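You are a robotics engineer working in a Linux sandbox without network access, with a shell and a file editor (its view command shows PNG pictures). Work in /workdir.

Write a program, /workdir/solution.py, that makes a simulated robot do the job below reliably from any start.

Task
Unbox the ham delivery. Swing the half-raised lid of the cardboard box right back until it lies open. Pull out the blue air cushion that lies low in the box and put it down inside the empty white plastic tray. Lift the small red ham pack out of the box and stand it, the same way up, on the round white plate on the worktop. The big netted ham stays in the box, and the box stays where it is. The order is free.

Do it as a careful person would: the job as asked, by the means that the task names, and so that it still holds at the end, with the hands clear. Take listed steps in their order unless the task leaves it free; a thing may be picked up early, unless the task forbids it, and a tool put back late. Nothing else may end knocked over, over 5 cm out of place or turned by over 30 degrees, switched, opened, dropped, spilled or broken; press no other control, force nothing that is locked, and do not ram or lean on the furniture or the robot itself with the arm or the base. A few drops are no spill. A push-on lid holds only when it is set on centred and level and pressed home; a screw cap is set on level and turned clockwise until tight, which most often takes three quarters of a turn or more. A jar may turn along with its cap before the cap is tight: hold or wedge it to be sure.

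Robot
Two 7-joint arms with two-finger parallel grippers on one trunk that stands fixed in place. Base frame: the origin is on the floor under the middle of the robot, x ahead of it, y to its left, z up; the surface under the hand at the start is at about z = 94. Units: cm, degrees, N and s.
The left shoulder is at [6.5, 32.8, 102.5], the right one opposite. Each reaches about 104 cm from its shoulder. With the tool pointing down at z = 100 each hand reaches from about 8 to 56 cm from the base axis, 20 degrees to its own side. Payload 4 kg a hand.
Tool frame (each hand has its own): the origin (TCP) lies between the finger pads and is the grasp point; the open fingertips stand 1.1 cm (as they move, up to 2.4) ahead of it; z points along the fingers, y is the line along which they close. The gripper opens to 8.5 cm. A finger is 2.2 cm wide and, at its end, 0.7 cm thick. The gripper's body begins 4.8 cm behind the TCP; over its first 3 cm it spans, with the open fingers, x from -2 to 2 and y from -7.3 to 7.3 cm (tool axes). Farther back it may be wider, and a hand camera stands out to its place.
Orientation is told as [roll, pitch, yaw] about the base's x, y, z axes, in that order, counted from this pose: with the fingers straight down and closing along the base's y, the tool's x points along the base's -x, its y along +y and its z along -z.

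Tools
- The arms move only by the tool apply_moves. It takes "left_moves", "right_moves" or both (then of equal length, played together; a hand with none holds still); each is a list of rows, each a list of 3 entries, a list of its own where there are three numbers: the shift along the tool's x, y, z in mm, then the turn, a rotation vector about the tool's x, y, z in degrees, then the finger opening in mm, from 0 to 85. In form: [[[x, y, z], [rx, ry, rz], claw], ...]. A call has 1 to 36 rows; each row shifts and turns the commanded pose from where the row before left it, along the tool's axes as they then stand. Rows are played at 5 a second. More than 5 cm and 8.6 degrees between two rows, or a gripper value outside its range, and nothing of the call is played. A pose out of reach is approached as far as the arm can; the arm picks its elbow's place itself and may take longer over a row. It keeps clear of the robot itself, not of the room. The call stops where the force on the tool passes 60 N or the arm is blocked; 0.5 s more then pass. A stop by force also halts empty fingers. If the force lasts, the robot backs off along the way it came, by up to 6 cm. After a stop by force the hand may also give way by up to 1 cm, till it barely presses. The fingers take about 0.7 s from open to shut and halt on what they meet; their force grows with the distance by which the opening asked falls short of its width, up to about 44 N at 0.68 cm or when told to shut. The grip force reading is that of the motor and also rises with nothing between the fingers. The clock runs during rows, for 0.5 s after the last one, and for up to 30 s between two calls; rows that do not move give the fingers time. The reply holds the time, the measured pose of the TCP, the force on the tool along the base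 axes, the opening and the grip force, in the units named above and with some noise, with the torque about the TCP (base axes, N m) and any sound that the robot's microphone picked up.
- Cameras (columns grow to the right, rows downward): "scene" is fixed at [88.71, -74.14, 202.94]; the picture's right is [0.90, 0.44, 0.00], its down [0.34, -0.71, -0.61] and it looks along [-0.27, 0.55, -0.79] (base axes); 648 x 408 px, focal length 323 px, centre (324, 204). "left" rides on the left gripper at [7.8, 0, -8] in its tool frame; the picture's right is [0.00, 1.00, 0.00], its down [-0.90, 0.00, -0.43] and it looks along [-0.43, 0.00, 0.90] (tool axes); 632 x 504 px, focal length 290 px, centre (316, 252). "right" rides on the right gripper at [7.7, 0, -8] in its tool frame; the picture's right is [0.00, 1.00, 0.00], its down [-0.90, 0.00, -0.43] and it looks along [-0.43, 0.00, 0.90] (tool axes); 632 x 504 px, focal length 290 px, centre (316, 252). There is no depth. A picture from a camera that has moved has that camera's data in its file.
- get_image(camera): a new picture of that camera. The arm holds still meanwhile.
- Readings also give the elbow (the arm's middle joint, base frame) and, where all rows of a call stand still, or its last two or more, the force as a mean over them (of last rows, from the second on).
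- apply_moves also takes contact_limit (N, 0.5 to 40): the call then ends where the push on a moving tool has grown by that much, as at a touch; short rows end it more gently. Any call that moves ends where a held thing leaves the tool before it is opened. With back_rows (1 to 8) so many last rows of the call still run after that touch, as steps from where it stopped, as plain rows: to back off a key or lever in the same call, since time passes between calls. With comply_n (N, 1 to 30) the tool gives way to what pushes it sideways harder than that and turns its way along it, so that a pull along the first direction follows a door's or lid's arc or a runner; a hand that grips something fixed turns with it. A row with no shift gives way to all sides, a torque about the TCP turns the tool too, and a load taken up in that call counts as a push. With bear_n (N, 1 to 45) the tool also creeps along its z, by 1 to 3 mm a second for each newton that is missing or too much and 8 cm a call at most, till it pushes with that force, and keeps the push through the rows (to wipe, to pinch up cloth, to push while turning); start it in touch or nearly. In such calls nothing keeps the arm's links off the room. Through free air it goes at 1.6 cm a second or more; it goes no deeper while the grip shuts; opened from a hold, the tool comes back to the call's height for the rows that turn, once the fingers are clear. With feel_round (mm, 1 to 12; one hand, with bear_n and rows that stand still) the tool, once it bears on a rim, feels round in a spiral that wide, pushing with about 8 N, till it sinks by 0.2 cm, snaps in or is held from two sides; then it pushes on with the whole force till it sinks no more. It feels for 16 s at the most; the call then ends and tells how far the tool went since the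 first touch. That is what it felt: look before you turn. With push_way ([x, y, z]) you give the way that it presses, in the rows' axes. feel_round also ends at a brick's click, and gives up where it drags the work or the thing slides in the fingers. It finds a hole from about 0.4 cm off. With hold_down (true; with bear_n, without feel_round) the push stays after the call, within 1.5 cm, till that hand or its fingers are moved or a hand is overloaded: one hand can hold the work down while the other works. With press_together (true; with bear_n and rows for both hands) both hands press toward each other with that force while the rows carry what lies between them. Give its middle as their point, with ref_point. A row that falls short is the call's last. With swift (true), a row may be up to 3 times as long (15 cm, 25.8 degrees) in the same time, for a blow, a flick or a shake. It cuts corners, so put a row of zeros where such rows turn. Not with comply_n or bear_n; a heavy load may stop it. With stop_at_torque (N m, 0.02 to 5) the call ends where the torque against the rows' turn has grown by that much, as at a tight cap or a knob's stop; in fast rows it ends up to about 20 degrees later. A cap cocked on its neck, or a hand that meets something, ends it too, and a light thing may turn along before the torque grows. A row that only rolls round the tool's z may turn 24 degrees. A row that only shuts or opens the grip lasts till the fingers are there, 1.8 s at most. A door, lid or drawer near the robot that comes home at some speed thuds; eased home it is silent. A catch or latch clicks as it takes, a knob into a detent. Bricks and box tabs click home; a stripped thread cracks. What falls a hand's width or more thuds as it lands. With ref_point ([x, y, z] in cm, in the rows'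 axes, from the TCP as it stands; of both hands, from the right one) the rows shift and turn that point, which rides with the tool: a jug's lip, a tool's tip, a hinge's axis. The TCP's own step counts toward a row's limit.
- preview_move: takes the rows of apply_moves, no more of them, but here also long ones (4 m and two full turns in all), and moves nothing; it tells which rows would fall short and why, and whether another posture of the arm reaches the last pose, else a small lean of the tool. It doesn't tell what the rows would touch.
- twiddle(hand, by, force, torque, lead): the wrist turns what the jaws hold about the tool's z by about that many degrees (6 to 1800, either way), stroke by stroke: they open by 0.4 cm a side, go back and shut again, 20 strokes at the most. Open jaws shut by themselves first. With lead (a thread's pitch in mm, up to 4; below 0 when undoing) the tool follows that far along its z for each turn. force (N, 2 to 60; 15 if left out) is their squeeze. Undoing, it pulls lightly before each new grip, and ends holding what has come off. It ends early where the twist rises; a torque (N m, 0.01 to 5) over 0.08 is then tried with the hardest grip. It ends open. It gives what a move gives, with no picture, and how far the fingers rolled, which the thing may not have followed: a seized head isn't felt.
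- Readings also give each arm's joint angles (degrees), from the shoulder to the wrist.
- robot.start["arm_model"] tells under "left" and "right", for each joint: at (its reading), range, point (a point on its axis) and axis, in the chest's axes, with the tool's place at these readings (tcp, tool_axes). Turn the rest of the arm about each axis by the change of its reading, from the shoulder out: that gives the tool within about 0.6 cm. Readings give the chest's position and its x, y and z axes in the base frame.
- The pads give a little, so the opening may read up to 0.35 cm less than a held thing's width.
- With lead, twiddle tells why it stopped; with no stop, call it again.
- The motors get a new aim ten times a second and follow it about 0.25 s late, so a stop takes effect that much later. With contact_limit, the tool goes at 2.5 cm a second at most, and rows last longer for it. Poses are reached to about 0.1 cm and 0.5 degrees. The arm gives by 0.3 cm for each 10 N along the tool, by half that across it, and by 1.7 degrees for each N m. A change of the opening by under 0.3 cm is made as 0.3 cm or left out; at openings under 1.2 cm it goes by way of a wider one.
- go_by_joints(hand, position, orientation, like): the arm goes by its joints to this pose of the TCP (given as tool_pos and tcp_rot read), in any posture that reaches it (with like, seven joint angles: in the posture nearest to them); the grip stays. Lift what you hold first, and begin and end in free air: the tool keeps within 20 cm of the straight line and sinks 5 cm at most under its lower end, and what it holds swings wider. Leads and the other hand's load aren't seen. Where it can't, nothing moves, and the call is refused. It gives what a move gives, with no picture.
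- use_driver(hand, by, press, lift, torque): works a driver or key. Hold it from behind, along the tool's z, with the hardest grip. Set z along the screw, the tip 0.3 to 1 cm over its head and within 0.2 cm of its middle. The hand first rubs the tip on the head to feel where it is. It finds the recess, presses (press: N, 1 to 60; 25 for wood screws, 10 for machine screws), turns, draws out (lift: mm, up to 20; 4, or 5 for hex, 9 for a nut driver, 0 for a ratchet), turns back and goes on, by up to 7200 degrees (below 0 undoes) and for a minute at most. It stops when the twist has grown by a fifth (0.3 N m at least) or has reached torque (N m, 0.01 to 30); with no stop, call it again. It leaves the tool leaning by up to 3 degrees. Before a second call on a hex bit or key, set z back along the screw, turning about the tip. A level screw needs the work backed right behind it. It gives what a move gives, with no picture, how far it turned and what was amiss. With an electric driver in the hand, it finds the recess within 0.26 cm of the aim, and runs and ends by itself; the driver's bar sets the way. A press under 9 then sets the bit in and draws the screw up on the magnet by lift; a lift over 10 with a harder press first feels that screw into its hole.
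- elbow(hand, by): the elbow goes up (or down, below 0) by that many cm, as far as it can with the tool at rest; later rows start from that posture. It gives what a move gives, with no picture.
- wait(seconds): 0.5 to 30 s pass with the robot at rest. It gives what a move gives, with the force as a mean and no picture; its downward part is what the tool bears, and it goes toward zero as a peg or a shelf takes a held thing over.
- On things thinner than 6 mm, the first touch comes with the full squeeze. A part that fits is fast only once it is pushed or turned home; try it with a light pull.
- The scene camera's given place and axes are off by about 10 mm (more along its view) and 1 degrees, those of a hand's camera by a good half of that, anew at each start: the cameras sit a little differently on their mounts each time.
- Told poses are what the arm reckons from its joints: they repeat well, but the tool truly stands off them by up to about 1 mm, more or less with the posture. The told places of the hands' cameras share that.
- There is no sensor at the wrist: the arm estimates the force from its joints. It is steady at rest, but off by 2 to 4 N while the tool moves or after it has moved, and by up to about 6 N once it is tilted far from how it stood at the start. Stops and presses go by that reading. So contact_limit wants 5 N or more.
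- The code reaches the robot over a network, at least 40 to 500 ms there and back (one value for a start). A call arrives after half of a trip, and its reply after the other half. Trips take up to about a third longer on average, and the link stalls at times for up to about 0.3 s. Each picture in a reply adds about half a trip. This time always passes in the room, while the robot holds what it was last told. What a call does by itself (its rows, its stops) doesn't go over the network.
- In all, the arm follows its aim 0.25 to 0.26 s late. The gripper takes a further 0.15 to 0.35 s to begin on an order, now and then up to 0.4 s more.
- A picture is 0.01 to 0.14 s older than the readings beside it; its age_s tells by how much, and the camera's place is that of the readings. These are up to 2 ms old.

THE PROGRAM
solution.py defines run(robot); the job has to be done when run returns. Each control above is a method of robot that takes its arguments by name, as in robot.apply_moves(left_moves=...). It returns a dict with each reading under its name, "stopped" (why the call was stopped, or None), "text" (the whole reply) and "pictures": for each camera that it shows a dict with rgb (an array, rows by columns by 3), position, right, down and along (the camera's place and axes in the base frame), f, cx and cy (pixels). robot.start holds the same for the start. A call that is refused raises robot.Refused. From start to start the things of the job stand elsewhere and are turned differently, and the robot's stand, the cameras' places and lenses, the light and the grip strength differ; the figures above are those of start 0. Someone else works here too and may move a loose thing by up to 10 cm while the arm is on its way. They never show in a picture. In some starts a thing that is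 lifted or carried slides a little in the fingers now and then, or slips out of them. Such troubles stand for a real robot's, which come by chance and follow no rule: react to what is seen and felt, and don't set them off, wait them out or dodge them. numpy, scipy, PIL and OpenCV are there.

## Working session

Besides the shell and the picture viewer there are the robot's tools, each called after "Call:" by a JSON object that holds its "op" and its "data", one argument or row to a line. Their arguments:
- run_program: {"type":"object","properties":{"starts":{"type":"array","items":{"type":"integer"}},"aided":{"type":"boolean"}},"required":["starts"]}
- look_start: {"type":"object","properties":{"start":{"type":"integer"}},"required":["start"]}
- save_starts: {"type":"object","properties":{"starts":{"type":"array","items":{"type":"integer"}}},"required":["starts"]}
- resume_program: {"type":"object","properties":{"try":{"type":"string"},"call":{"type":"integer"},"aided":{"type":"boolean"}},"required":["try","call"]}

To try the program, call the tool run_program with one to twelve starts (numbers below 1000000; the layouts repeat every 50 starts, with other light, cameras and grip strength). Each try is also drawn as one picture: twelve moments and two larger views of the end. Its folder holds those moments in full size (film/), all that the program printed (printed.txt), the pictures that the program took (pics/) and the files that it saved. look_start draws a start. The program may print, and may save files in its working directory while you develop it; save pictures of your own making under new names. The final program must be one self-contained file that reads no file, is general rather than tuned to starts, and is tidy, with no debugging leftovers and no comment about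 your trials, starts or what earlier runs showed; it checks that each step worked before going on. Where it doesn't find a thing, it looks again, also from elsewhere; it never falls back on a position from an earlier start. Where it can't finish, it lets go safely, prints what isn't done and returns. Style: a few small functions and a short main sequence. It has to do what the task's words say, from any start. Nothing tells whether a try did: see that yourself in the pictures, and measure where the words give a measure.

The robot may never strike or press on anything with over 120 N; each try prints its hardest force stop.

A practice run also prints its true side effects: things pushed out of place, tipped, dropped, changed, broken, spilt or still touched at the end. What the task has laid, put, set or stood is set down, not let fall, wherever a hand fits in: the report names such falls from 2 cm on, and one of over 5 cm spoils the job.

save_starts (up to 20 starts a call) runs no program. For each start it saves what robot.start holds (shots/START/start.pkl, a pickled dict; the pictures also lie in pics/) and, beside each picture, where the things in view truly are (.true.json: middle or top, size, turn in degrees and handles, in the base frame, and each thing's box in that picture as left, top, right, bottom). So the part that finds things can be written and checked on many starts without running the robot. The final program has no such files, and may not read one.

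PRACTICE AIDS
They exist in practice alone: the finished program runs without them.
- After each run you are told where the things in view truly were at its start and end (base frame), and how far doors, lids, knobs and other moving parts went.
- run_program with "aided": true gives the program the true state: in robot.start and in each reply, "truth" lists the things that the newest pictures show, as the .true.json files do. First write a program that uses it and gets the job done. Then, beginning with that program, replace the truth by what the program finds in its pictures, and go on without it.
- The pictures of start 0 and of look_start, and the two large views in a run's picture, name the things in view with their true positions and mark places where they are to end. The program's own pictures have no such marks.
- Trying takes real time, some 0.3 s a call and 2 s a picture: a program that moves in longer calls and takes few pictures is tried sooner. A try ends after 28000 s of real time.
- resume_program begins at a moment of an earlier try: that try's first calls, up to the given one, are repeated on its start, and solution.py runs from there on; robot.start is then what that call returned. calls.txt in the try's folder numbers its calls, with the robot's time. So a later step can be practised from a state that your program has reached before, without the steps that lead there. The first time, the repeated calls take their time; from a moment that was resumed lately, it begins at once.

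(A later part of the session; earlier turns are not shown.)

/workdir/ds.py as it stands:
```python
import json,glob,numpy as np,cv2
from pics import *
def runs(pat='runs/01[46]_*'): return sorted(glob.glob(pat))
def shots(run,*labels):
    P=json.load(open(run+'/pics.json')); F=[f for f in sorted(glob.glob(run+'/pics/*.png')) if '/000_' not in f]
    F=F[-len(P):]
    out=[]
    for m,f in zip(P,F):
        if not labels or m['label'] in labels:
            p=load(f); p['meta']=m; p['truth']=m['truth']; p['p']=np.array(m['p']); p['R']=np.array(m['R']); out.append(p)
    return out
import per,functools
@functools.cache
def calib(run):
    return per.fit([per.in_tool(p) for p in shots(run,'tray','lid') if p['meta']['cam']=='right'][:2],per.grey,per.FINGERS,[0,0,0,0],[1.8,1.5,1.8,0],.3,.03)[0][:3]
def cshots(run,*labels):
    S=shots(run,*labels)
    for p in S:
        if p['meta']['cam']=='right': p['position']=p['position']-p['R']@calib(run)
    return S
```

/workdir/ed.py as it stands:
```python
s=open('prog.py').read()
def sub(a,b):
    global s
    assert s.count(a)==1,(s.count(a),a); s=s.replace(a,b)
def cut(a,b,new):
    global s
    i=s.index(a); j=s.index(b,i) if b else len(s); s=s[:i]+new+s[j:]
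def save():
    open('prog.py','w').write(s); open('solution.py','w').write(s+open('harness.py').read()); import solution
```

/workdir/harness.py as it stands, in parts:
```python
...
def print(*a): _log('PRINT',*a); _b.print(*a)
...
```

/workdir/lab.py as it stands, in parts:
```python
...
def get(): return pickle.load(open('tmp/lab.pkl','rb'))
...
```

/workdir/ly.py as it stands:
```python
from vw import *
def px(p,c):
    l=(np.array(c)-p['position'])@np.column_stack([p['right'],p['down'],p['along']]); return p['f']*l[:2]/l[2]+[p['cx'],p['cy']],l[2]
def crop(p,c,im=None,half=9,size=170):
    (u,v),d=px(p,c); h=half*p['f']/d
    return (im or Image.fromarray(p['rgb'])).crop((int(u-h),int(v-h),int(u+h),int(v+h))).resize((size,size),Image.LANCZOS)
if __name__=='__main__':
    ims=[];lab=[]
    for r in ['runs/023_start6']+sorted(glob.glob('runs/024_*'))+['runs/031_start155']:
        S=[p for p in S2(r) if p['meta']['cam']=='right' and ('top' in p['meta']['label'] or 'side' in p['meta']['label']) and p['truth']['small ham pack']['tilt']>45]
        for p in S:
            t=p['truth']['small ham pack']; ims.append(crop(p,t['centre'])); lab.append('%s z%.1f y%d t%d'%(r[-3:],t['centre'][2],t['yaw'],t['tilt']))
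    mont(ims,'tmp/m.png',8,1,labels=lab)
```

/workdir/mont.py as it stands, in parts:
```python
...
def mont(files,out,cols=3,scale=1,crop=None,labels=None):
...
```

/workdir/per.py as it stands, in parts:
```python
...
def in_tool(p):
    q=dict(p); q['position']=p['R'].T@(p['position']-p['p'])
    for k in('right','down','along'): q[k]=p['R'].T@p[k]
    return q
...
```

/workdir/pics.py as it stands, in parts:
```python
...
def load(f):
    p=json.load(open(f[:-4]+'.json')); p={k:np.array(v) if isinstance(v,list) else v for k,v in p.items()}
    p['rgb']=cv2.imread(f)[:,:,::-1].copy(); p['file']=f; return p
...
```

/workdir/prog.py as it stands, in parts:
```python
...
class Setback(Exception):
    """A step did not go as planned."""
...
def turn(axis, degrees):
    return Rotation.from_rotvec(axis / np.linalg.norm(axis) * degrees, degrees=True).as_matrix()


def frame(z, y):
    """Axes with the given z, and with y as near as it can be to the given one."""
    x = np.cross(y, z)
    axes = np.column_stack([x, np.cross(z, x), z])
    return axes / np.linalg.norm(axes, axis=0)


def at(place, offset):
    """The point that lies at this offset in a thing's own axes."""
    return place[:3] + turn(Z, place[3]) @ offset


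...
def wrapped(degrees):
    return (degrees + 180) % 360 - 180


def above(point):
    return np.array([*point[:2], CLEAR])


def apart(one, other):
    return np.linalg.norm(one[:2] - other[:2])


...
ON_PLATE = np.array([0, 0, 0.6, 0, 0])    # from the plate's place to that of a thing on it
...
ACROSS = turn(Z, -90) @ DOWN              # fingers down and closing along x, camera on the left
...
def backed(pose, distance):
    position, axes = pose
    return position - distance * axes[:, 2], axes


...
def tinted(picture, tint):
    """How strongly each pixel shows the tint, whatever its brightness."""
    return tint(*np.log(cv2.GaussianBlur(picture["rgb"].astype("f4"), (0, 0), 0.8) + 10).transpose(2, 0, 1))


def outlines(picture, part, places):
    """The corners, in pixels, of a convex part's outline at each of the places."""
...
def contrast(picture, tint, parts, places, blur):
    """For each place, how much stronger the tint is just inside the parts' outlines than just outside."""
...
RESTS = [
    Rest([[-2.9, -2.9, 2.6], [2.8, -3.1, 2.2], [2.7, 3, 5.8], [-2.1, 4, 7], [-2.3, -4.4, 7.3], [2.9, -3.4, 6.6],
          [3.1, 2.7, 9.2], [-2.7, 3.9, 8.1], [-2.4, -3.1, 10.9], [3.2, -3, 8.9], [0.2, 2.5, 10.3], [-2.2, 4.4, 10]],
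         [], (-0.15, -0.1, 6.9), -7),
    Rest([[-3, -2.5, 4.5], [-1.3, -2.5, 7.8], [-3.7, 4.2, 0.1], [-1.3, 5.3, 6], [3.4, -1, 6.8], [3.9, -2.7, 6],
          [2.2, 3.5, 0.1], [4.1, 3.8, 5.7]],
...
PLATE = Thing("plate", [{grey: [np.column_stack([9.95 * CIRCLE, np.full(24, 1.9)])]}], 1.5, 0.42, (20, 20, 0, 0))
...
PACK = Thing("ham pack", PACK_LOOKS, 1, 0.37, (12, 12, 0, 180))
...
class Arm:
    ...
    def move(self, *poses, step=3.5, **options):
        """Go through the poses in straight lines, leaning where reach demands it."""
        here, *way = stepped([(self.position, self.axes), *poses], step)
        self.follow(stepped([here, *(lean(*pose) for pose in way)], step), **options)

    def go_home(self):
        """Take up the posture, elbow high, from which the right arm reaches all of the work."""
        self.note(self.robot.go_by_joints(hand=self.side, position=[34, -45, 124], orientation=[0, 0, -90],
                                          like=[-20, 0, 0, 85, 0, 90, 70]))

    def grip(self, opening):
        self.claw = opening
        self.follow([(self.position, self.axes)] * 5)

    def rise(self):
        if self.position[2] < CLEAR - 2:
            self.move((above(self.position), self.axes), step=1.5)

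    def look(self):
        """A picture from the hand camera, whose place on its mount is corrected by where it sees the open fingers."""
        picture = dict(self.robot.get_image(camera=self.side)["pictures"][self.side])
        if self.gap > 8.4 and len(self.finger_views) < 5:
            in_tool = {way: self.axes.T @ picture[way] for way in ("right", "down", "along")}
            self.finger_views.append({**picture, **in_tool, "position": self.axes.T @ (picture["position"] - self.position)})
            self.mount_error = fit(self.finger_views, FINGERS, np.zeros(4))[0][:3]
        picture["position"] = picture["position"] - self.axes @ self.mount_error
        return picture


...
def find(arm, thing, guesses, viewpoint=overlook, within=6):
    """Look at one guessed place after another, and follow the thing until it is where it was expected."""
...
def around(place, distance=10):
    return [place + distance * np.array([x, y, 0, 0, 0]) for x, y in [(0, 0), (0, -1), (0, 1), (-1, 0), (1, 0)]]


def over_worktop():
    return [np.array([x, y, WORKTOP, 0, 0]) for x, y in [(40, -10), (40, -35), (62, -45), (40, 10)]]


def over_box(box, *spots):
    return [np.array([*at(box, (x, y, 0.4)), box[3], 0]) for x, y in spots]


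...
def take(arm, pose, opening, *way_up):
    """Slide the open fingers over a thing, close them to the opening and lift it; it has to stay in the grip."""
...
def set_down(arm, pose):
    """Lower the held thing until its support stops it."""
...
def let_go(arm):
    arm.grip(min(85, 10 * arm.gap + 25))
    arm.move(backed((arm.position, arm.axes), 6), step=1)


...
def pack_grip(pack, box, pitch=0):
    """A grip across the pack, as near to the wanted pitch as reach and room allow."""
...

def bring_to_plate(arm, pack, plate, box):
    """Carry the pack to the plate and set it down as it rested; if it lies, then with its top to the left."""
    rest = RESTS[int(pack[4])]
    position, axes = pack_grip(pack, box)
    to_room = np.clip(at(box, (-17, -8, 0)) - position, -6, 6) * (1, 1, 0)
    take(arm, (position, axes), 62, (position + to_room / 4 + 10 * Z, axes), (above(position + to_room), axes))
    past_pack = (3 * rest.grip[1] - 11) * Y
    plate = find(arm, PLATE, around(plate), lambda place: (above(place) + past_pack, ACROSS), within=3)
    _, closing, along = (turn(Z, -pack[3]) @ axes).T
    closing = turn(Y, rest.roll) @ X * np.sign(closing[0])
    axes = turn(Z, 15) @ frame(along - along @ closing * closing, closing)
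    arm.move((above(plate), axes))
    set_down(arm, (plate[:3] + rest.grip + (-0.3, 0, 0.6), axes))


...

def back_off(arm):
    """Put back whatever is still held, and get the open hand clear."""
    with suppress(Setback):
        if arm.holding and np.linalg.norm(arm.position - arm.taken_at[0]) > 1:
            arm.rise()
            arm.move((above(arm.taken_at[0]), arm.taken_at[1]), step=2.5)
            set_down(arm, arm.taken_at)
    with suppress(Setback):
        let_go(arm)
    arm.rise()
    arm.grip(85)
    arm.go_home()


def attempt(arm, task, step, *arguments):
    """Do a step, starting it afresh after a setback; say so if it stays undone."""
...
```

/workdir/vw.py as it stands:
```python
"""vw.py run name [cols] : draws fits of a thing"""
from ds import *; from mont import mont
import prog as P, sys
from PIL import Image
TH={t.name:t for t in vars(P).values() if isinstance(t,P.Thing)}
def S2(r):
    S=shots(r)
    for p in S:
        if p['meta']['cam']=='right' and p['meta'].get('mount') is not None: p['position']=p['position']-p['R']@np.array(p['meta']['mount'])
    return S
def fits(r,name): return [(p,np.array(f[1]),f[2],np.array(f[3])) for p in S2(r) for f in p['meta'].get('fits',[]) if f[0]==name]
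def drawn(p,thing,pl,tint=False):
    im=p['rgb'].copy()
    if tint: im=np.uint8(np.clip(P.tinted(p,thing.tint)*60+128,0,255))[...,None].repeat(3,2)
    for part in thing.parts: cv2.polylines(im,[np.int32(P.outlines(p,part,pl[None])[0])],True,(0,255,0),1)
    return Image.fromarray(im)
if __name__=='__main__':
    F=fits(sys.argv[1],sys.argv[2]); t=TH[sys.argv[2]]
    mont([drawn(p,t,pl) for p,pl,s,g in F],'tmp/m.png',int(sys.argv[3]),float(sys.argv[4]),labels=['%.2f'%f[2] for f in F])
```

View /workdir/tmp/m.png

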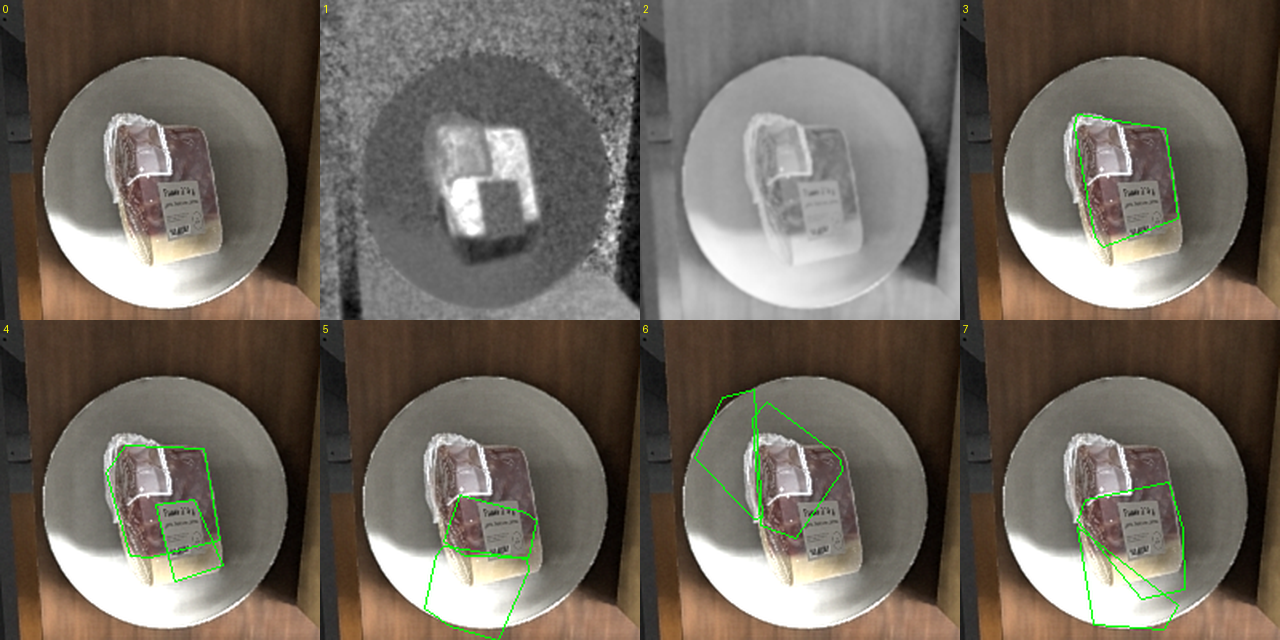

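```bash
cd /workdir && cat > y2.py <<'EOF'
from lab import *
L=get()
from collections import defaultdict
G=defaultdict(list)
for i,l in enumerate(L): G[(l[3],int(l[1][4]),tuple(np.round(l[1][:2])))].append(l[2])
for k,v in G.items(): print(k[0],k[1],[float(x) for x in k[2]],v)
EOF
python y2.py; time python evl.py; cat runs/046_start218/calls.txt | tail -22; cat p5.py
```

```text
023_start6 0 [72.0, -29.0] ['box first', 'upbox top', 'upbox side0', 'upbox side1', 'upbox side2']
023_start6 4 [73.0, -26.0] ['dropped', 'box top', 'box side0', 'box side1', 'box side2', 'box hover']
024_start100 0 [72.0, -14.0] ['first']
024_start100 4 [76.0, -14.0] ['dropped 10', 'top', 'side0', 'side1', 'side2']
024_start101 0 [77.0, -24.0] ['first']
024_start101 0 [76.0, -24.0] ['dropped 8']
024_start101 0 [75.0, -24.0] ['dropped 7']
024_start101 0 [73.0, -24.0] ['dropped 6']
024_start101 3 [63.0, -22.0] ['dropped 8', 'top', 'side0', 'side1', 'side2']
024_start102 0 [72.0, -24.0] ['first']
024_start102 1 [69.0, -17.0] ['dropped 10', 'top', 'side0', 'side1', 'side2']
024_start103 0 [72.0, -14.0] ['first']
024_start103 0 [70.0, -14.0] ['dropped 6']
024_start103 0 [67.0, -14.0] ['dropped 8']
024_start103 3 [57.0, -13.0] ['dropped 9', 'top', 'side0', 'side1', 'side2']
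024_start104 0 [72.0, -24.0] ['first']
024_start104 0 [71.0, -24.0] ['dropped 6']
024_start104 3 [62.0, -23.0] ['dropped 7', 'top', 'side0', 'side1', 'side2']
024_start105 0 [72.0, -24.0] ['first']
024_start105 3 [61.0, -23.0] ['dropped 10', 'top', 'side0', 'side1', 'side2']
031_start155 1 [72.0, -19.0] ['first', 'L1 box top', 'L1 box side0', 'L1 box side1', 'L1 box side2', 'L1 box hover']
031_start155 1 [34.0, -21.0] ['laid', 'L1 plate top', 'L1 plate side0', 'L1 plate side1', 'L1 plate side2', 'L1 plate hover']
031_start155 0 [34.0, -20.0] ['stood', 'U plate top', 'U plate side0', 'U plate side1', 'U plate side2']
032_start200 0 [72.0, -14.0] ['first']
032_start200 0 [37.0, -2.0] ['U plate', 'U plate top', 'U plate side', 'U plate hover', 'U plate', 'U plate top', 'U plate side', 'U plate hover', 'U turned', 'U turned']
032_start200 1 [37.0, -2.0] ['L plate', 'L plate top', 'L plate side', 'L plate hover']
032_start200 1 [65.0, -10.0] ['L box', 'L box top', 'L box side', 'L box hover']
032_start200 1 [36.0, -2.0] ['L plate', 'L plate hover']
032_start200 0 [38.0, -2.0] ['U turned', 'U plate', 'U plate top', 'U plate side', 'U plate hover']
032_start200 3 [38.0, -2.0] ['L plate', 'L plate top', 'L plate side', 'L plate hover']
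032_start200 3 [65.0, -11.0] ['L box', 'L box top', 'L box side', 'L box hover']
032_start200 3 [37.0, -2.0] ['L plate', 'L plate hover']
032_start200 4 [37.0, -1.0] ['L plate', 'L plate top', 'L plate side', 'L plate hover']
032_start200 4 [62.0, -11.0] ['L box', 'L box top', 'L box side', 'L box hover']
032_start200 4 [35.0, -2.0] ['L plate', 'L plate hover']
032_start201 0 [77.0, -24.0] ['first']
032_start201 0 [40.0, -18.0] ['U plate', 'U plate top', 'U plate side', 'U plate hover', 'U plate', 'U plate top', 'U plate side', 'U plate hover', 'U turned']
032_start201 1 [40.0, -18.0] ['L plate', 'L plate top', 'L plate side', 'L plate hover']
032_start201 1 [69.0, -20.0] ['L box', 'L box top', 'L box side', 'L box hover']
032_start201 1 [39.0, -18.0] ['L plate', 'L plate hover']
032_start201 3 [40.0, -18.0] ['L plate', 'L plate top', 'L plate side', 'L plate hover']
032_start201 3 [69.0, -20.0] ['L box', 'L box top', 'L box side', 'L box hover']
033_start202 0 [72.0, -24.0] ['first']
033_start202 0 [39.0, -15.0] ['U plate', 'U plate top', 'U plate side', 'U plate hover']
033_start202 0 [38.0, -15.0] ['U turned', 'U turned']
033_start202 2 [38.0, -15.0] ['L plate', 'L plate top', 'L plate side', 'L plate hover', 'L plate', 'L plate hover']
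033_start202 2 [63.0, -21.0] ['L box', 'L box top', 'L box side', 'L box hover']
033_start202 0 [38.0, -14.0] ['U plate', 'U plate top', 'U plate side', 'U plate hover', 'U turned']
033_start202 3 [38.0, -15.0] ['L plate', 'L plate top', 'L plate side', 'L plate hover']
033_start202 3 [65.0, -21.0] ['L box', 'L box top', 'L box side', 'L box hover']
033_start203 0 [72.0, -14.0] ['first']
033_start203 0 [38.0, -17.0] ['U plate', 'U plate top', 'U plate side', 'U plate hover']
033_start203 0 [37.0, -16.0] ['U turned']
033_start203 2 [38.0, -16.0] ['L plate', 'L plate top', 'L plate side', 'L plate hover']
033_start203 2 [67.0, -11.0] ['L box', 'L box top', 'L box side', 'L box hover']
033_start204 0 [72.0, -24.0] ['first']
033_start204 0 [38.0, -15.0] ['U plate', 'U plate top', 'U plate side', 'U plate hover']
033_start204 0 [38.0, -14.0] ['U turned', 'U turned', 'U plate', 'U plate top', 'U plate side', 'U plate hover', 'U turned', 'U turned', 'U turned', 'U plate']
033_start204 2 [39.0, -14.0] ['L plate', 'L plate top', 'L plate side', 'L plate hover']
033_start204 2 [64.0, -21.0] ['L box', 'L box top', 'L box side', 'L box hover']
033_start204 2 [38.0, -15.0] ['L plate', 'L plate hover', 'L plate', 'L plate hover']
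033_start204 0 [39.0, -14.0] ['U plate', 'U plate top', 'U plate side', 'U plate hover', 'U turned', 'U plate', 'U plate top', 'U plate side', 'U plate hover']
033_start204 3 [39.0, -15.0] ['L plate', 'L plate top', 'L plate side', 'L plate hover']
033_start204 3 [62.0, -21.0] ['L box', 'L box top', 'L box side', 'L box hover']
033_start204 3 [38.0, -13.0] ['L plate', 'L plate hover']
033_start204 4 [38.0, -14.0] ['L plate', 'L plate top', 'L plate side', 'L plate hover']
033_start204 4 [67.0, -21.0] ['L box', 'L box top', 'L box side', 'L box hover']
033_start204 4 [37.0, -14.0] ['L plate', 'L plate hover']
033_start204 2 [39.0, -15.0] ['L plate', 'L plate top', 'L plate side', 'L plate hover']
033_start204 2 [65.0, -22.0] ['L box', 'L box top', 'L box side', 'L box hover']
0 188 own [0.37 0.48 0.58] others med [0.58 0.32 0.32 0.32 0.31] wrong [188   0   0   0   0] margin [0.04 0.08 0.16 0.23] flip 0 err mean [-0.  -0.1 -0. ] p90 [0.4 0.5 2.5] max [ 0.8  1.  84.4]
1 37 own [0.38 0.48 0.56] others med [0.46 0.56 0.34 0.36 0.32] wrong [ 0 37  0  0  0] margin [0.02 0.06 0.09 0.14] flip 0 err mean [-0.  -0.1  0.2] p90 [0.3 0.3 2.1] max [0.4 0.3 2.7]
2 38 own [0.42 0.52 0.66] others med [0.3  0.26 0.66 0.37 0.32] wrong [ 0  0 38  0  0] margin [0.15 0.21 0.23 0.28] flip 0 err mean [ 0.   0.  -0.1] p90 [0.4 0.3 1.4] max [0.4 0.3 2.5]
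3 56 own [0.4  0.49 0.65] others med [0.44 0.39 0.38 0.65 0.34] wrong [ 0  0  0 56  0] margin [0.09 0.12 0.18 0.21] flip 0 err mean [-0.  -0.   0.4] p90 [0.3 0.4 2.6] max [0.6 0.6 8.9]
4 31 own [0.42 0.46 0.6 ] others med [0.37 0.3  0.34 0.33 0.6 ] wrong [ 0  0  0  0 31] margin [0.06 0.12 0.17 0.19] flip 0 err mean [-0.  -0.   0.3] p90 [0.3 0.3 4.2] max [0.5 0.4 6.3]
55 138.0 s get_image
56 143.2 s apply_moves
57 143.4 s get_image
58 149.7 s apply_moves
59 149.9 s get_image
60 155.4 s apply_moves
61 158.6 s apply_moves
62 161.0 s apply_moves
63 165.0 s apply_moves
64 168.3 s apply_moves
65 168.6 s get_image
66 170.4 s apply_moves
67 173.3 s apply_moves
68 177.4 s apply_moves
69 178.6 s apply_moves
70 180.6 s apply_moves
71 182.7 s apply_moves
72 185.6 s apply_moves
73 187.0 s apply_moves
74 187.2 s get_image
75 188.4 s apply_moves
76 188.7 s get_image
def _probe(robot):
    arm=Arm(robot,'right'); arm.grip(85); arm.rise(); arm.go_home()
    attempt(arm,'pack',move_pack,np.array([81.8,-13.7,94,0,0]))
real	9m2.338s
user	16m10.089s
sys	1m23.612s
```

```bash
cd /workdir && cat > y3.py <<'EOF'
from lab import *
from multiprocessing import Pool
L=get(); R=pickle.load(open('tmp/evl.pkl','rb'))
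for i,l in enumerate(L):
    if l[1][4]==1 or (l[1][4]==0 and 'plate' in l[2] and l[3][-3:] in('155','200','201')):
        S=np.array([r[1] for r in R[i]]); k=int(l[1][4]); p=l[0]
        d=p['position']-l[1][:3]
        print(l[3][4:],k,l[2].ljust(16),'cam',d.round(0),'yaw %4.0f'%l[1][3],S.round(2),'m %.2f'%(S[k]-np.delete(S,k).max()))
EOF
python y3.py
```

```text
start102 1 dropped 10       cam [-7. -3. 39.] yaw  -19 [0.47 0.61 0.33 0.42 0.34] m 0.14
start102 1 top              cam [-7.  1. 39.] yaw  -19 [0.46 0.62 0.35 0.44 0.32] m 0.16
start102 1 side0            cam [-10.  16.  27.] yaw  -19 [0.42 0.65 0.39 0.42 0.34] m 0.22
start102 1 side1            cam [-4.  3. 34.] yaw  -19 [0.46 0.64 0.36 0.43 0.32] m 0.19
start102 1 side2            cam [-10.   2.  32.] yaw  -19 [0.46 0.54 0.4  0.43 0.28] m 0.08
start155 1 first            cam [-11.   0.  39.] yaw  -19 [0.5  0.62 0.4  0.47 0.32] m 0.12
start155 1 L1 box top       cam [-9.  1. 39.] yaw  -19 [0.5  0.64 0.4  0.47 0.33] m 0.14
start155 1 L1 box side0     cam [-12.  17.  29.] yaw  -19 [0.49 0.68 0.46 0.45 0.35] m 0.20
start155 1 L1 box side1     cam [ -5. -11.  34.] yaw  -19 [0.46 0.57 0.34 0.41 0.37] m 0.11
start155 1 L1 box side2     cam [-0.  2. 36.] yaw  -19 [0.49 0.66 0.38 0.45 0.36] m 0.17
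start155 1 L1 box hover     cam [-0.  6. 26.] yaw  -19 [0.43 0.64 0.32 0.37 0.32] m 0.22
start155 1 laid             cam [ 2.  7. 35.] yaw   -1 [0.48 0.54 0.29 0.29 0.28] m 0.06
start155 1 L1 plate top     cam [-0.  3. 40.] yaw   -1 [0.46 0.56 0.38 0.29 0.31] m 0.10
start155 1 L1 plate side0   cam [-12.  17.  28.] yaw   -1 [0.32 0.55 0.34 0.34 0.34] m 0.21
start155 1 L1 plate side1   cam [ -0. -10.  34.] yaw   -1 [0.38 0.53 0.34 0.4  0.33] m 0.13
start155 1 L1 plate side2   cam [ 3.  3. 36.] yaw   -1 [0.46 0.55 0.36 0.31 0.29] m 0.10
start155 1 L1 plate hover   cam [ 1. 17. 19.] yaw   -1 [0.21 0.49 0.24 0.3  0.28] m 0.20
start155 0 U plate top      cam [-0.  3. 39.] yaw   14 [0.59 0.3  0.32 0.32 0.29] m 0.26
start155 0 U plate side0    cam [-12.  17.  28.] yaw   14 [0.44 0.33 0.31 0.26 0.38] m 0.06
start155 0 U plate side1    cam [ -0. -10.  34.] yaw   14 [0.53 0.41 0.29 0.32 0.39] m 0.11
start155 0 U plate side2    cam [ 3.  3. 36.] yaw   14 [0.54 0.33 0.33 0.35 0.27] m 0.20
start200 0 U plate          cam [-0.  3. 39.] yaw    5 [0.54 0.3  0.28 0.28 0.27] m 0.24
start200 0 U plate top      cam [-4. -1. 39.] yaw    5 [0.46 0.27 0.27 0.32 0.3 ] m 0.15
start200 0 U plate side     cam [-13.   2.  32.] yaw    5 [0.41 0.31 0.31 0.3  0.35] m 0.06
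start200 0 U plate hover    cam [-4.  8. 25.] yaw    5 [0.4  0.23 0.25 0.25 0.36] m 0.04
start200 1 L plate          cam [-0.  3. 39.] yaw    0 [0.4  0.5  0.37 0.31 0.28] m 0.10
start200 1 L plate top      cam [-1.  6. 39.] yaw    0 [0.42 0.48 0.3  0.32 0.27] m 0.06
start200 1 L plate side     cam [-12.   1.  33.] yaw    0 [0.36 0.38 0.26 0.34 0.36] m 0.02
start200 1 L plate hover    cam [ 2.  8. 23.] yaw    0 [0.23 0.43 0.25 0.19 0.21] m 0.18
start200 1 L box            cam [-6.  0. 39.] yaw  -30 [0.49 0.65 0.32 0.43 0.37] m 0.16
start200 1 L box top        cam [-5.  0. 39.] yaw  -30 [0.48 0.65 0.32 0.43 0.37] m 0.16
start200 1 L box side       cam [-4.  8. 34.] yaw  -30 [0.46 0.67 0.34 0.46 0.36] m 0.20
start200 1 L box hover      cam [ 3.  5. 24.] yaw  -30 [0.44 0.64 0.3  0.35 0.28] m 0.20
start200 1 L plate          cam [ 1.  3. 39.] yaw    7 [0.41 0.51 0.38 0.31 0.28] m 0.10
start200 1 L plate hover    cam [ 1.  9. 23.] yaw    7 [0.23 0.44 0.23 0.19 0.21] m 0.22
start200 0 U plate          cam [-0.  3. 39.] yaw   10 [0.53 0.3  0.28 0.29 0.26] m 0.23
start200 0 U plate top      cam [ 4.  6. 39.] yaw   10 [0.52 0.32 0.32 0.3  0.31] m 0.20
start200 0 U plate side     cam [-2. 13. 32.] yaw   10 [0.5  0.29 0.34 0.3  0.3 ] m 0.16
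start200 0 U plate hover    cam [-4.  8. 25.] yaw   10 [0.41 0.25 0.23 0.27 0.36] m 0.05
start200 0 U plate          cam [-1.  2. 39.] yaw  -82 [0.5  0.23 0.28 0.28 0.28] m 0.21
start200 0 U plate top      cam [ 0.  5. 39.] yaw  -82 [0.45 0.25 0.31 0.29 0.32] m 0.13
start200 0 U plate side     cam [ 0. -3. 35.] yaw  -82 [0.5  0.24 0.38 0.32 0.28] m 0.12
start200 0 U plate hover    cam [ 8.  4. 25.] yaw  -82 [0.38 0.3  0.26 0.29 0.29] m 0.09
start201 0 U plate          cam [ 0.  3. 40.] yaw    2 [0.6  0.26 0.35 0.31 0.27] m 0.25
start201 0 U plate top      cam [-2.  8. 40.] yaw    2 [0.61 0.33 0.36 0.36 0.31] m 0.25
start201 0 U plate side     cam [-6. -1. 36.] yaw    2 [0.49 0.28 0.3  0.38 0.34] m 0.11
start201 0 U plate hover    cam [-3.  8. 26.] yaw    2 [0.53 0.27 0.26 0.31 0.38] m 0.15
start201 1 L plate          cam [ 0.  3. 40.] yaw    0 [0.46 0.53 0.37 0.3  0.29] m 0.07
start201 1 L plate top      cam [ 2.  1. 40.] yaw    0 [0.46 0.54 0.33 0.28 0.28] m 0.09
start201 1 L plate side     cam [-5.  9. 35.] yaw    0 [0.45 0.53 0.31 0.31 0.27] m 0.09
start201 1 L plate hover    cam [ 3.  8. 24.] yaw    0 [0.25 0.47 0.31 0.27 0.27] m 0.17
start201 1 L box            cam [-8.  1. 39.] yaw  -58 [0.51 0.62 0.34 0.44 0.39] m 0.10
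start201 1 L box top        cam [-6. -1. 39.] yaw  -58 [0.49 0.6  0.22 0.42 0.38] m 0.10
start201 1 L box side       cam [-9. -1. 35.] yaw  -58 [0.47 0.58 0.3  0.41 0.4 ] m 0.11
start201 1 L box hover      cam [ 6.  5. 25.] yaw  -58 [0.44 0.65 0.31 0.36 0.31] m 0.20
start201 1 L plate          cam [ 1.  3. 40.] yaw    6 [0.47 0.54 0.38 0.31 0.29] m 0.07
start201 1 L plate hover    cam [ 2.  9. 24.] yaw    6 [0.25 0.48 0.3  0.25 0.32] m 0.16
start201 0 U plate          cam [ 0.  3. 40.] yaw   10 [0.59 0.27 0.31 0.31 0.28] m 0.28
start201 0 U plate top      cam [ 1.  4. 40.] yaw   10 [0.6  0.27 0.33 0.3  0.28] m 0.27
start201 0 U plate side     cam [ 2. 12. 34.] yaw   10 [0.58 0.4  0.31 0.31 0.41] m 0.17
start201 0 U plate hover    cam [-4.  8. 26.] yaw   10 [0.54 0.27 0.26 0.29 0.38] m 0.16
```

```bash
cd /workdir && cp prog.py tmp/prog_v6.py && cat > x16.py <<'EOF'
from ed import *
cut('def bring_to_plate','def back_off','''def close_up(arm, pack, box):
    """The pack's exact place, seen from just above its grip."""
    return find(arm, PACK, [pack], lambda place: backed(pack_grip(place, box), 11), within=1)


def bring_to_plate(arm, pack, plate, box):
    """Carry the pack to the plate and set it down as it rested; if it lies, then with its top to the left."""
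    rest = RESTS[int(pack[4])]
    position, axes = pack_grip(pack, box)
    to_room = np.clip(at(box, (-17, -8, 0)) - position, -6, 6) * (1, 1, 0)
    take(arm, (position, axes), 62, (position + to_room / 4 + 10 * Z, axes), (above(position + to_room), axes))
    past_pack = (3 * rest.grip[1] - 11) * Y
    plate = find(arm, PLATE, around(plate), lambda place: (above(place) + past_pack, ACROSS), within=3)
    _, closing, along = (turn(Z, -pack[3]) @ axes).T
    closing = turn(Y, rest.roll) @ X * np.sign(closing[0])
    axes = turn(Z, 15) @ frame(along - along @ closing * closing, closing)
    arm.move((above(plate), axes))
    set_down(arm, (plate[:3] + rest.grip + (-0.3, 0, 0.6), axes))
    let_go(arm)
    arm.rise()
    return find(arm, PLATE, around(plate))


def stand_up(arm, pack, plate, box):
    """Grip the pack that lies on the plate slantwise from its top end, give it a quarter turn and stand it there."""
    if pack[4] == 0 or abs(wrapped(pack[3])) > 35:
        raise Setback("the pack does not lie as it was put")
    rest = RESTS[int(pack[4])]
    position, axes = pack_grip(pack, box, -25)
    take(arm, (position, axes), 62, (position + 10 * Z, axes))
    position = plate[:3] + turn(X, 90) @ rest.grip + (0, 3.5, 6.2)
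    axes = turn(X, 90) @ turn(Y, -rest.roll) @ turn(Z, -pack[3]) @ axes
    arm.move((position + 9 * Z, axes))
    set_down(arm, (position, axes))
    let_go(arm)
    arm.rise()
    return find(arm, PLATE, around(plate))


def move_pack(arm, box):
    in_box = over_box(box, (-12, -8), (-22, 2), (0, -8))
    plate = find(arm, PLATE, over_worktop())
    pack = close_up(arm, find(arm, PACK, [*in_box, plate + ON_PLATE, *over_worktop()]), box)
    plate = bring_to_plate(arm, pack, plate, box)
    if pack[4] > 0:
        plate = stand_up(arm, close_up(arm, plate + ON_PLATE + (0, 0, 0, 15, pack[4]), box), plate, box)
    pack = find(arm, PACK, around(plate + ON_PLATE))
    if pack[4] > 0 or apart(pack, plate) > 4:
        raise Setback("the pack does not stand on the plate")


''')
sub('''            self.finger_views.append({**picture, **in_tool, "position": self.axes.T @ (picture["position"] - self.position)})
''','''            in_tool["position"] = self.axes.T @ (picture["position"] - self.position)
            self.finger_views.append({**picture, **in_tool})
''')
save()
open('solution.py','a').write('''
def _probe(robot):
    arm=Arm(robot,'right'); arm.grip(85); arm.rise(); arm.go_home()
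    attempt(arm,'pack',move_pack,np.array([81.8,-13.7,94,0,0]))
''')
EOF
python x16.py; sed -n 40,56p runs/046_start218/calls.txt
```

```text
40 103.8 s get_image
41 109.1 s apply_moves
42 112.2 s apply_moves
43 114.4 s apply_moves
44 117.1 s apply_moves
45 119.2 s apply_moves
46 121.6 s apply_moves
47 123.7 s apply_moves
48 125.2 s apply_moves
49 128.8 s go_by_joints
50 132.1 s apply_moves
51 132.3 s get_image
52 134.3 s apply_moves
53 134.6 s get_image
54 137.8 s apply_moves
55 138.0 s get_image
56 143.2 s apply_moves
```

Call:
{"op": "resume_program", "data": {
  "try": "runs/046_start218",
  "call": 48
}}

```text
start 218: the program ran to its end; ended at 427 s after 120 calls; force stops 0; side effects: ham tip tipped; picture: runs/047_start218/film.png
truly, at the start (base frame, cm): box lid middle [81.8, -3.4, 123.2], turned to 70.6 degrees (shut 0.0, open 197.0); small ham pack middle [71.8, -23.6, 100.0], turned 90.0 degrees; side plate middle [38.1, -20.6, 95.0], turned -1.0 degrees; short air cushion middle [55.0, -13.5, 100.1]; cutlery tray middle [51.3, -47.1, 96.0], turned -2.0 degrees; far side flap middle [49.8, -8.7, 120.8], turned to 19.5 degrees (shut 0.0, open 80.0); far tuck tab middle [48.8, -15.8, 139.3], turned to 24.0 degrees (shut 0.0, open 80.0)
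truly, at the end (base frame, cm): box lid middle [81.8, 16.6, 103.6], turned to 198.2 degrees (shut 0.0, open 197.0); small ham pack middle [37.8, -20.5, 98.1], turned -160.0 degrees; side plate middle [38.1, -20.6, 95.0], turned -1.0 degrees; short air cushion middle [54.8, -44.5, 97.7]; cutlery tray middle [51.3, -47.1, 96.0], turned -2.0 degrees; far tuck tab middle [48.8, 36.8, 103.7], turned to 24.0 degrees (shut 0.0, open 80.0); far side flap middle [49.8, 18.0, 109.3], turned to 19.5 degrees (shut 0.0, open 80.0)
truly, parts that move: box lid turns from 0 (shut) to 197 (open) degrees: 70.6 at the start, 70.6 to 198.3 on the way, 198.2 at the end; far side flap turns from 0 (shut) to 80 (open) degrees: 19.5 at the start, 19.5 to 19.5 on the way, 19.5 at the end; far tuck tab turns from 0 (shut) to 80 (open) degrees: 24 at the start, 24 to 24 on the way, 24 at the end; front flap turns from 90 (shut) to 21 (open) degrees: 22 at the start, 22 to 22 on the way, 22 at the end
Not done: pack (the ham pack was not found).
```

```bash
cd /workdir && grep -n 'FIT.*ham\|SETBACK the' runs/047_start218/log.txt | cut -c1-150 | head -40
```

```text
8:   FIT #2 ham pack [70.07, -17.31, 94.4, -17.44, 1.0] s=0.65 guess=[69.8, -21.7, 94.4, 0.0, 0.0] 3.6s 
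10:   FIT #3 ham pack [70.0, -17.44, 94.4, -16.66, 1.0] s=0.65 guess=[70.1, -17.3, 94.4, -17.4, 1.0] 3.8s 
12:   FIT #4 ham pack [69.85, -17.71, 94.4, -16.55, 1.0] s=0.65 guess=[70.0, -17.4, 94.4, -16.7, 1.0] 3.6s 
31:   FIT #7 ham pack [37.19, -21.43, 94.6, -15.15, 4.0] s=0.33 guess=[38.1, -20.0, 94.6, 15.0, 1.0] 3.8s 
32:   SETBACK the ham pack was not found
43:   FIT #10 ham pack [58.22, -32.48, 94.4, 144.07, 3.0] s=0.37 guess=[69.8, -21.7, 94.4, 0.0, 0.0] 3.5s 
45:   FIT #11 ham pack [47.66, -20.95, 94.4, 52.47, 3.0] s=0.29 guess=[58.2, -32.5, 94.4, 144.1, 3.0] 3.5s 
47:   FIT #12 ham pack [64.92, -4.78, 94.4, 134.03, 3.0] s=0.31 guess=[59.8, -11.7, 94.4, 0.0, 0.0] 3.8s 
49:   FIT #13 ham pack [71.47, -32.41, 94.4, 142.31, 3.0] s=0.31 guess=[81.8, -21.7, 94.4, 0.0, 0.0] 3.8s 
51:   FIT #14 ham pack [38.2, -19.24, 94.6, 11.05, 0.0] s=0.41 guess=[38.1, -20.0, 94.6, 0.0, 0.0] 3.7s 
53:   FIT #15 ham pack [38.64, -17.99, 94.6, -153.65, 1.0] s=0.28 guess=[38.2, -19.2, 94.6, 11.0, 0.0] 3.7s 
54:   SETBACK the ham pack was not found
65:   FIT #18 ham pack [58.0, -32.46, 94.4, 144.54, 3.0] s=0.37 guess=[69.8, -21.7, 94.4, 0.0, 0.0] 3.8s 
67:   FIT #19 ham pack [47.68, -22.66, 94.4, 50.49, 3.0] s=0.30 guess=[58.0, -32.5, 94.4, 144.5, 3.0] 4.0s 
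69:   FIT #20 ham pack [64.96, -4.78, 94.4, 134.35, 3.0] s=0.30 guess=[59.8, -11.7, 94.4, 0.0, 0.0] 3.5s 
71:   FIT #21 ham pack [71.48, -32.38, 94.4, 141.81, 3.0] s=0.31 guess=[81.8, -21.7, 94.4, 0.0, 0.0] 3.9s 
73:   FIT #22 ham pack [38.01, -20.5, 94.6, 14.11, 1.0] s=0.43 guess=[38.1, -20.0, 94.6, 0.0, 0.0] 3.9s 
75:   FIT #23 ham pack [38.05, -20.51, 94.6, 14.94, 1.0] s=0.42 guess=[38.0, -20.5, 94.6, 14.1, 1.0] 3.7s 
77:   FIT #24 ham pack [37.17, -21.42, 94.6, -15.47, 4.0] s=0.32 guess=[38.1, -20.5, 94.6, 14.9, 1.0] 3.7s 
78:   SETBACK the ham pack was not found
89:   FIT #27 ham pack [58.41, -32.4, 94.4, 143.51, 3.0] s=0.36 guess=[69.8, -21.7, 94.4, 0.0, 0.0] 3.8s 
91:   FIT #28 ham pack [64.94, -4.77, 94.4, 133.98, 3.0] s=0.30 guess=[59.8, -11.7, 94.4, 0.0, 0.0] 3.6s 
93:   FIT #29 ham pack [70.61, -32.35, 94.4, 141.12, 3.0] s=0.30 guess=[81.8, -21.7, 94.4, 0.0, 0.0] 3.6s 
95:   FIT #30 ham pack [38.04, -20.56, 94.6, 13.86, 1.0] s=0.41 guess=[38.1, -20.0, 94.6, 0.0, 0.0] 3.7s 
97:   FIT #31 ham pack [38.05, -20.51, 94.6, 13.88, 1.0] s=0.42 guess=[38.0, -20.6, 94.6, 13.9, 1.0] 3.4s 
99:   FIT #32 ham pack [37.84, -20.61, 94.6, 13.79, 1.0] s=0.33 guess=[38.1, -20.5, 94.6, 13.9, 1.0] 3.8s 
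100:   SETBACK the ham pack was not found
111:   FIT #35 ham pack [58.2, -32.45, 94.4, 143.96, 3.0] s=0.37 guess=[69.8, -21.7, 94.4, 0.0, 0.0] 3.5s 
113:   FIT #36 ham pack [65.0, -4.76, 94.4, 134.55, 3.0] s=0.30 guess=[59.8, -11.7, 94.4, 0.0, 0.0] 3.7s 
115:   FIT #37 ham pack [71.52, -32.42, 94.4, 142.13, 3.0] s=0.30 guess=[81.8, -21.7, 94.4, 0.0, 0.0] 3.8s 
117:   FIT #38 ham pack [38.02, -20.51, 94.6, 13.56, 1.0] s=0.42 guess=[38.1, -19.9, 94.6, 0.0, 0.0] 3.7s 
119:   FIT #39 ham pack [38.04, -20.56, 94.6, 14.8, 1.0] s=0.41 guess=[38.0, -20.5, 94.6, 13.6, 1.0] 3.6s 
121:   FIT #40 ham pack [37.82, -20.58, 94.6, 13.77, 1.0] s=0.32 guess=[38.0, -20.6, 94.6, 14.8, 1.0] 4.1s 
122:   SETBACK the ham pack was not found
```

```bash
cd /workdir && cat > y1.py <<'EOF'
from vw import *
S=S2('runs/047_start218')
ims=[]
for i in (4,7,15,32):
    p=S[i]; pl=np.array([37.85,-20.6,94.6,14]) if i>4 else np.array([69.85, -17.71, 94.4, -16.55])
    look=P.PACK.looks[1]
    v=[(p,P.tinted(p,t),parts) for t,parts in look.items()]
    print(i,[P.contrast(*w,pl[None],.05).round(2) for w in v])
    im=np.clip(p['rgb']*1.8,0,255).astype('u1')
    for parts in look.values():
        for part in parts: cv2.polylines(im,[np.int32(P.outlines(p,part,pl[None])[0])],True,(0,255,0),1)
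    c=lambda a:a[110:370,186:446]
    t=lambda tint:Image.fromarray(cv2.normalize(c(P.tinted(p,tint)),None,0,255,cv2.NORM_MINMAX).astype('u1')).convert('RGB')
    ims+=[Image.fromarray(c(p['rgb'])),Image.fromarray(c(im)),t(P.red),t(P.cream)]
mont(ims,'tmp/m.png',4,1.1)
EOF
python y1.py; cat opt.py
```

```text
4 [array([0.51], dtype=float32), array([0.83], dtype=float32)]
7 [array([0.38], dtype=float32), array([0.25], dtype=float32)]
15 [array([0.36], dtype=float32), array([0.29], dtype=float32)]
32 [array([0.37], dtype=float32), array([0.29], dtype=float32)]
from lab import *
import sys
L=get()
def prep(p,tint,pl,blur):
    d=np.linalg.norm(pl[:3]+(0,0,5)-p['position']); w=max(1.5,blur*p['f']/d)
    return p,cv2.blur(P.tinted(p,tint),(int(w)|1,)*2),w
def sc(v,parts,pl):
    """parts: (n,k,3) candidates at one place"""
    p,t,w=v; pts=parts@P.turn(P.Z,pl[3]).T+pl[:3]-p['position']
    l=pts@np.column_stack([p['right'],p['down'],p['along']]); px=p['f']*l[...,:2]/np.maximum(l[...,2:],1)+[p['cx']-.5,p['cy']-.5]
    c=np.take_along_axis(px,(px@P.CIRCLE.T).argmax(1)[...,None],1).astype('f4')
    s=np.roll(c,-1,1)-c; ln=np.linalg.norm(s,axis=2).repeat(8,1); o=s[...,::-1].repeat(8,1)*np.float32([w,-w])/(ln[...,None]+1e-6)
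    sp=(c[:,:,None]+s[:,:,None]*np.linspace(.06,.94,8,dtype='f4')[:,None]).reshape(o.shape)
    i,u=(cv2.remap(t,sp+k*o,None,cv2.INTER_LINEAR,borderValue=np.nan) for k in(-1,1))
    tot=np.nansum(np.tanh(i-u)*ln,1); seen=np.sum(np.isfinite(i-u)*ln,1); d=np.linalg.norm(pl[:3]+(0,0,5)-p['position'])
    return tot/(seen+1),seen*d/p['f']
def optimise(S,tint,part,per0):
    rng=np.random.default_rng(1); part=np.array(part,float)
    for blur,n in((.8,25),(.5,35),(.3,45)):
        V=[prep(p,tint,pl,blur) for p,pl,*_ in S]
        for it in range(n):
            C=np.repeat(part[None],96,0)
            for c in C[1:]:
                for k in rng.choice(len(part),rng.integers(1,3)): c[k]+=rng.normal(size=3)*blur*rng.choice([.4,1,2])
            C=np.clip(C,(-4.6,-6,0),(4.6,6,8.8))
            R=[sc(v,C,s[1]) for v,s in zip(V,S)]; m=np.mean([r[0] for r in R],0); per=np.mean([r[1] for r in R],0)
            k=np.argmax(m*per**.45); part=C[k]
    return part.round(1),m[k],per[k]
B=P.block
INIT={1:(B((-3,3),(-3,4.5),(2,7)),B((-1.3,2),(-3.5,0),(7.4,))),
      2:(B((-3,3),(1.5,4.8),(2.5,7.5)),B((-2.8,2.8),(-5,1),(3,7.5))),
      3:([[-3.3,4,6.5],[3.3,4,6.5],[3,.5,6.5],[-1,-3.2,6.3],[-3,-3.2,6.3],[-3.5,4,2],[3.5,4,2],[-3.5,-3,2]],[[-.5,-1.3,6.2],[3,.5,6.2],[2.8,-4.5,6],[-.5,-5,6],[1.5,-5,5]]),
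      4:([[-3.5,4,6.5],[3.5,4,6.5],[-3.3,2.5,6.5],[0,-3.2,6.5],[3,-3.2,6.5],[-3.5,4,2],[3.5,4,2],[3.5,-3,2]],[[-.3,0,6.5],[-3.5,2,6.5],[-3.3,-4.5,6.3],[-.3,-5,6.3],[-2,-5,5]])}
if __name__=='__main__':
  for k in map(int,sys.argv[1:]):
    S=[l for l in L if l[1][4]==k]
    out=[optimise(S,t,i,0) for t,i in zip((P.red,P.cream),INIT[k])]
    print(k,[(o[0].tolist(),round(float(o[1]),2),round(float(o[2]))) for o in out],flush=True)
    pickle.dump([o[0] for o in out],open('tmp/look%d.pkl'%k,'wb'))
```

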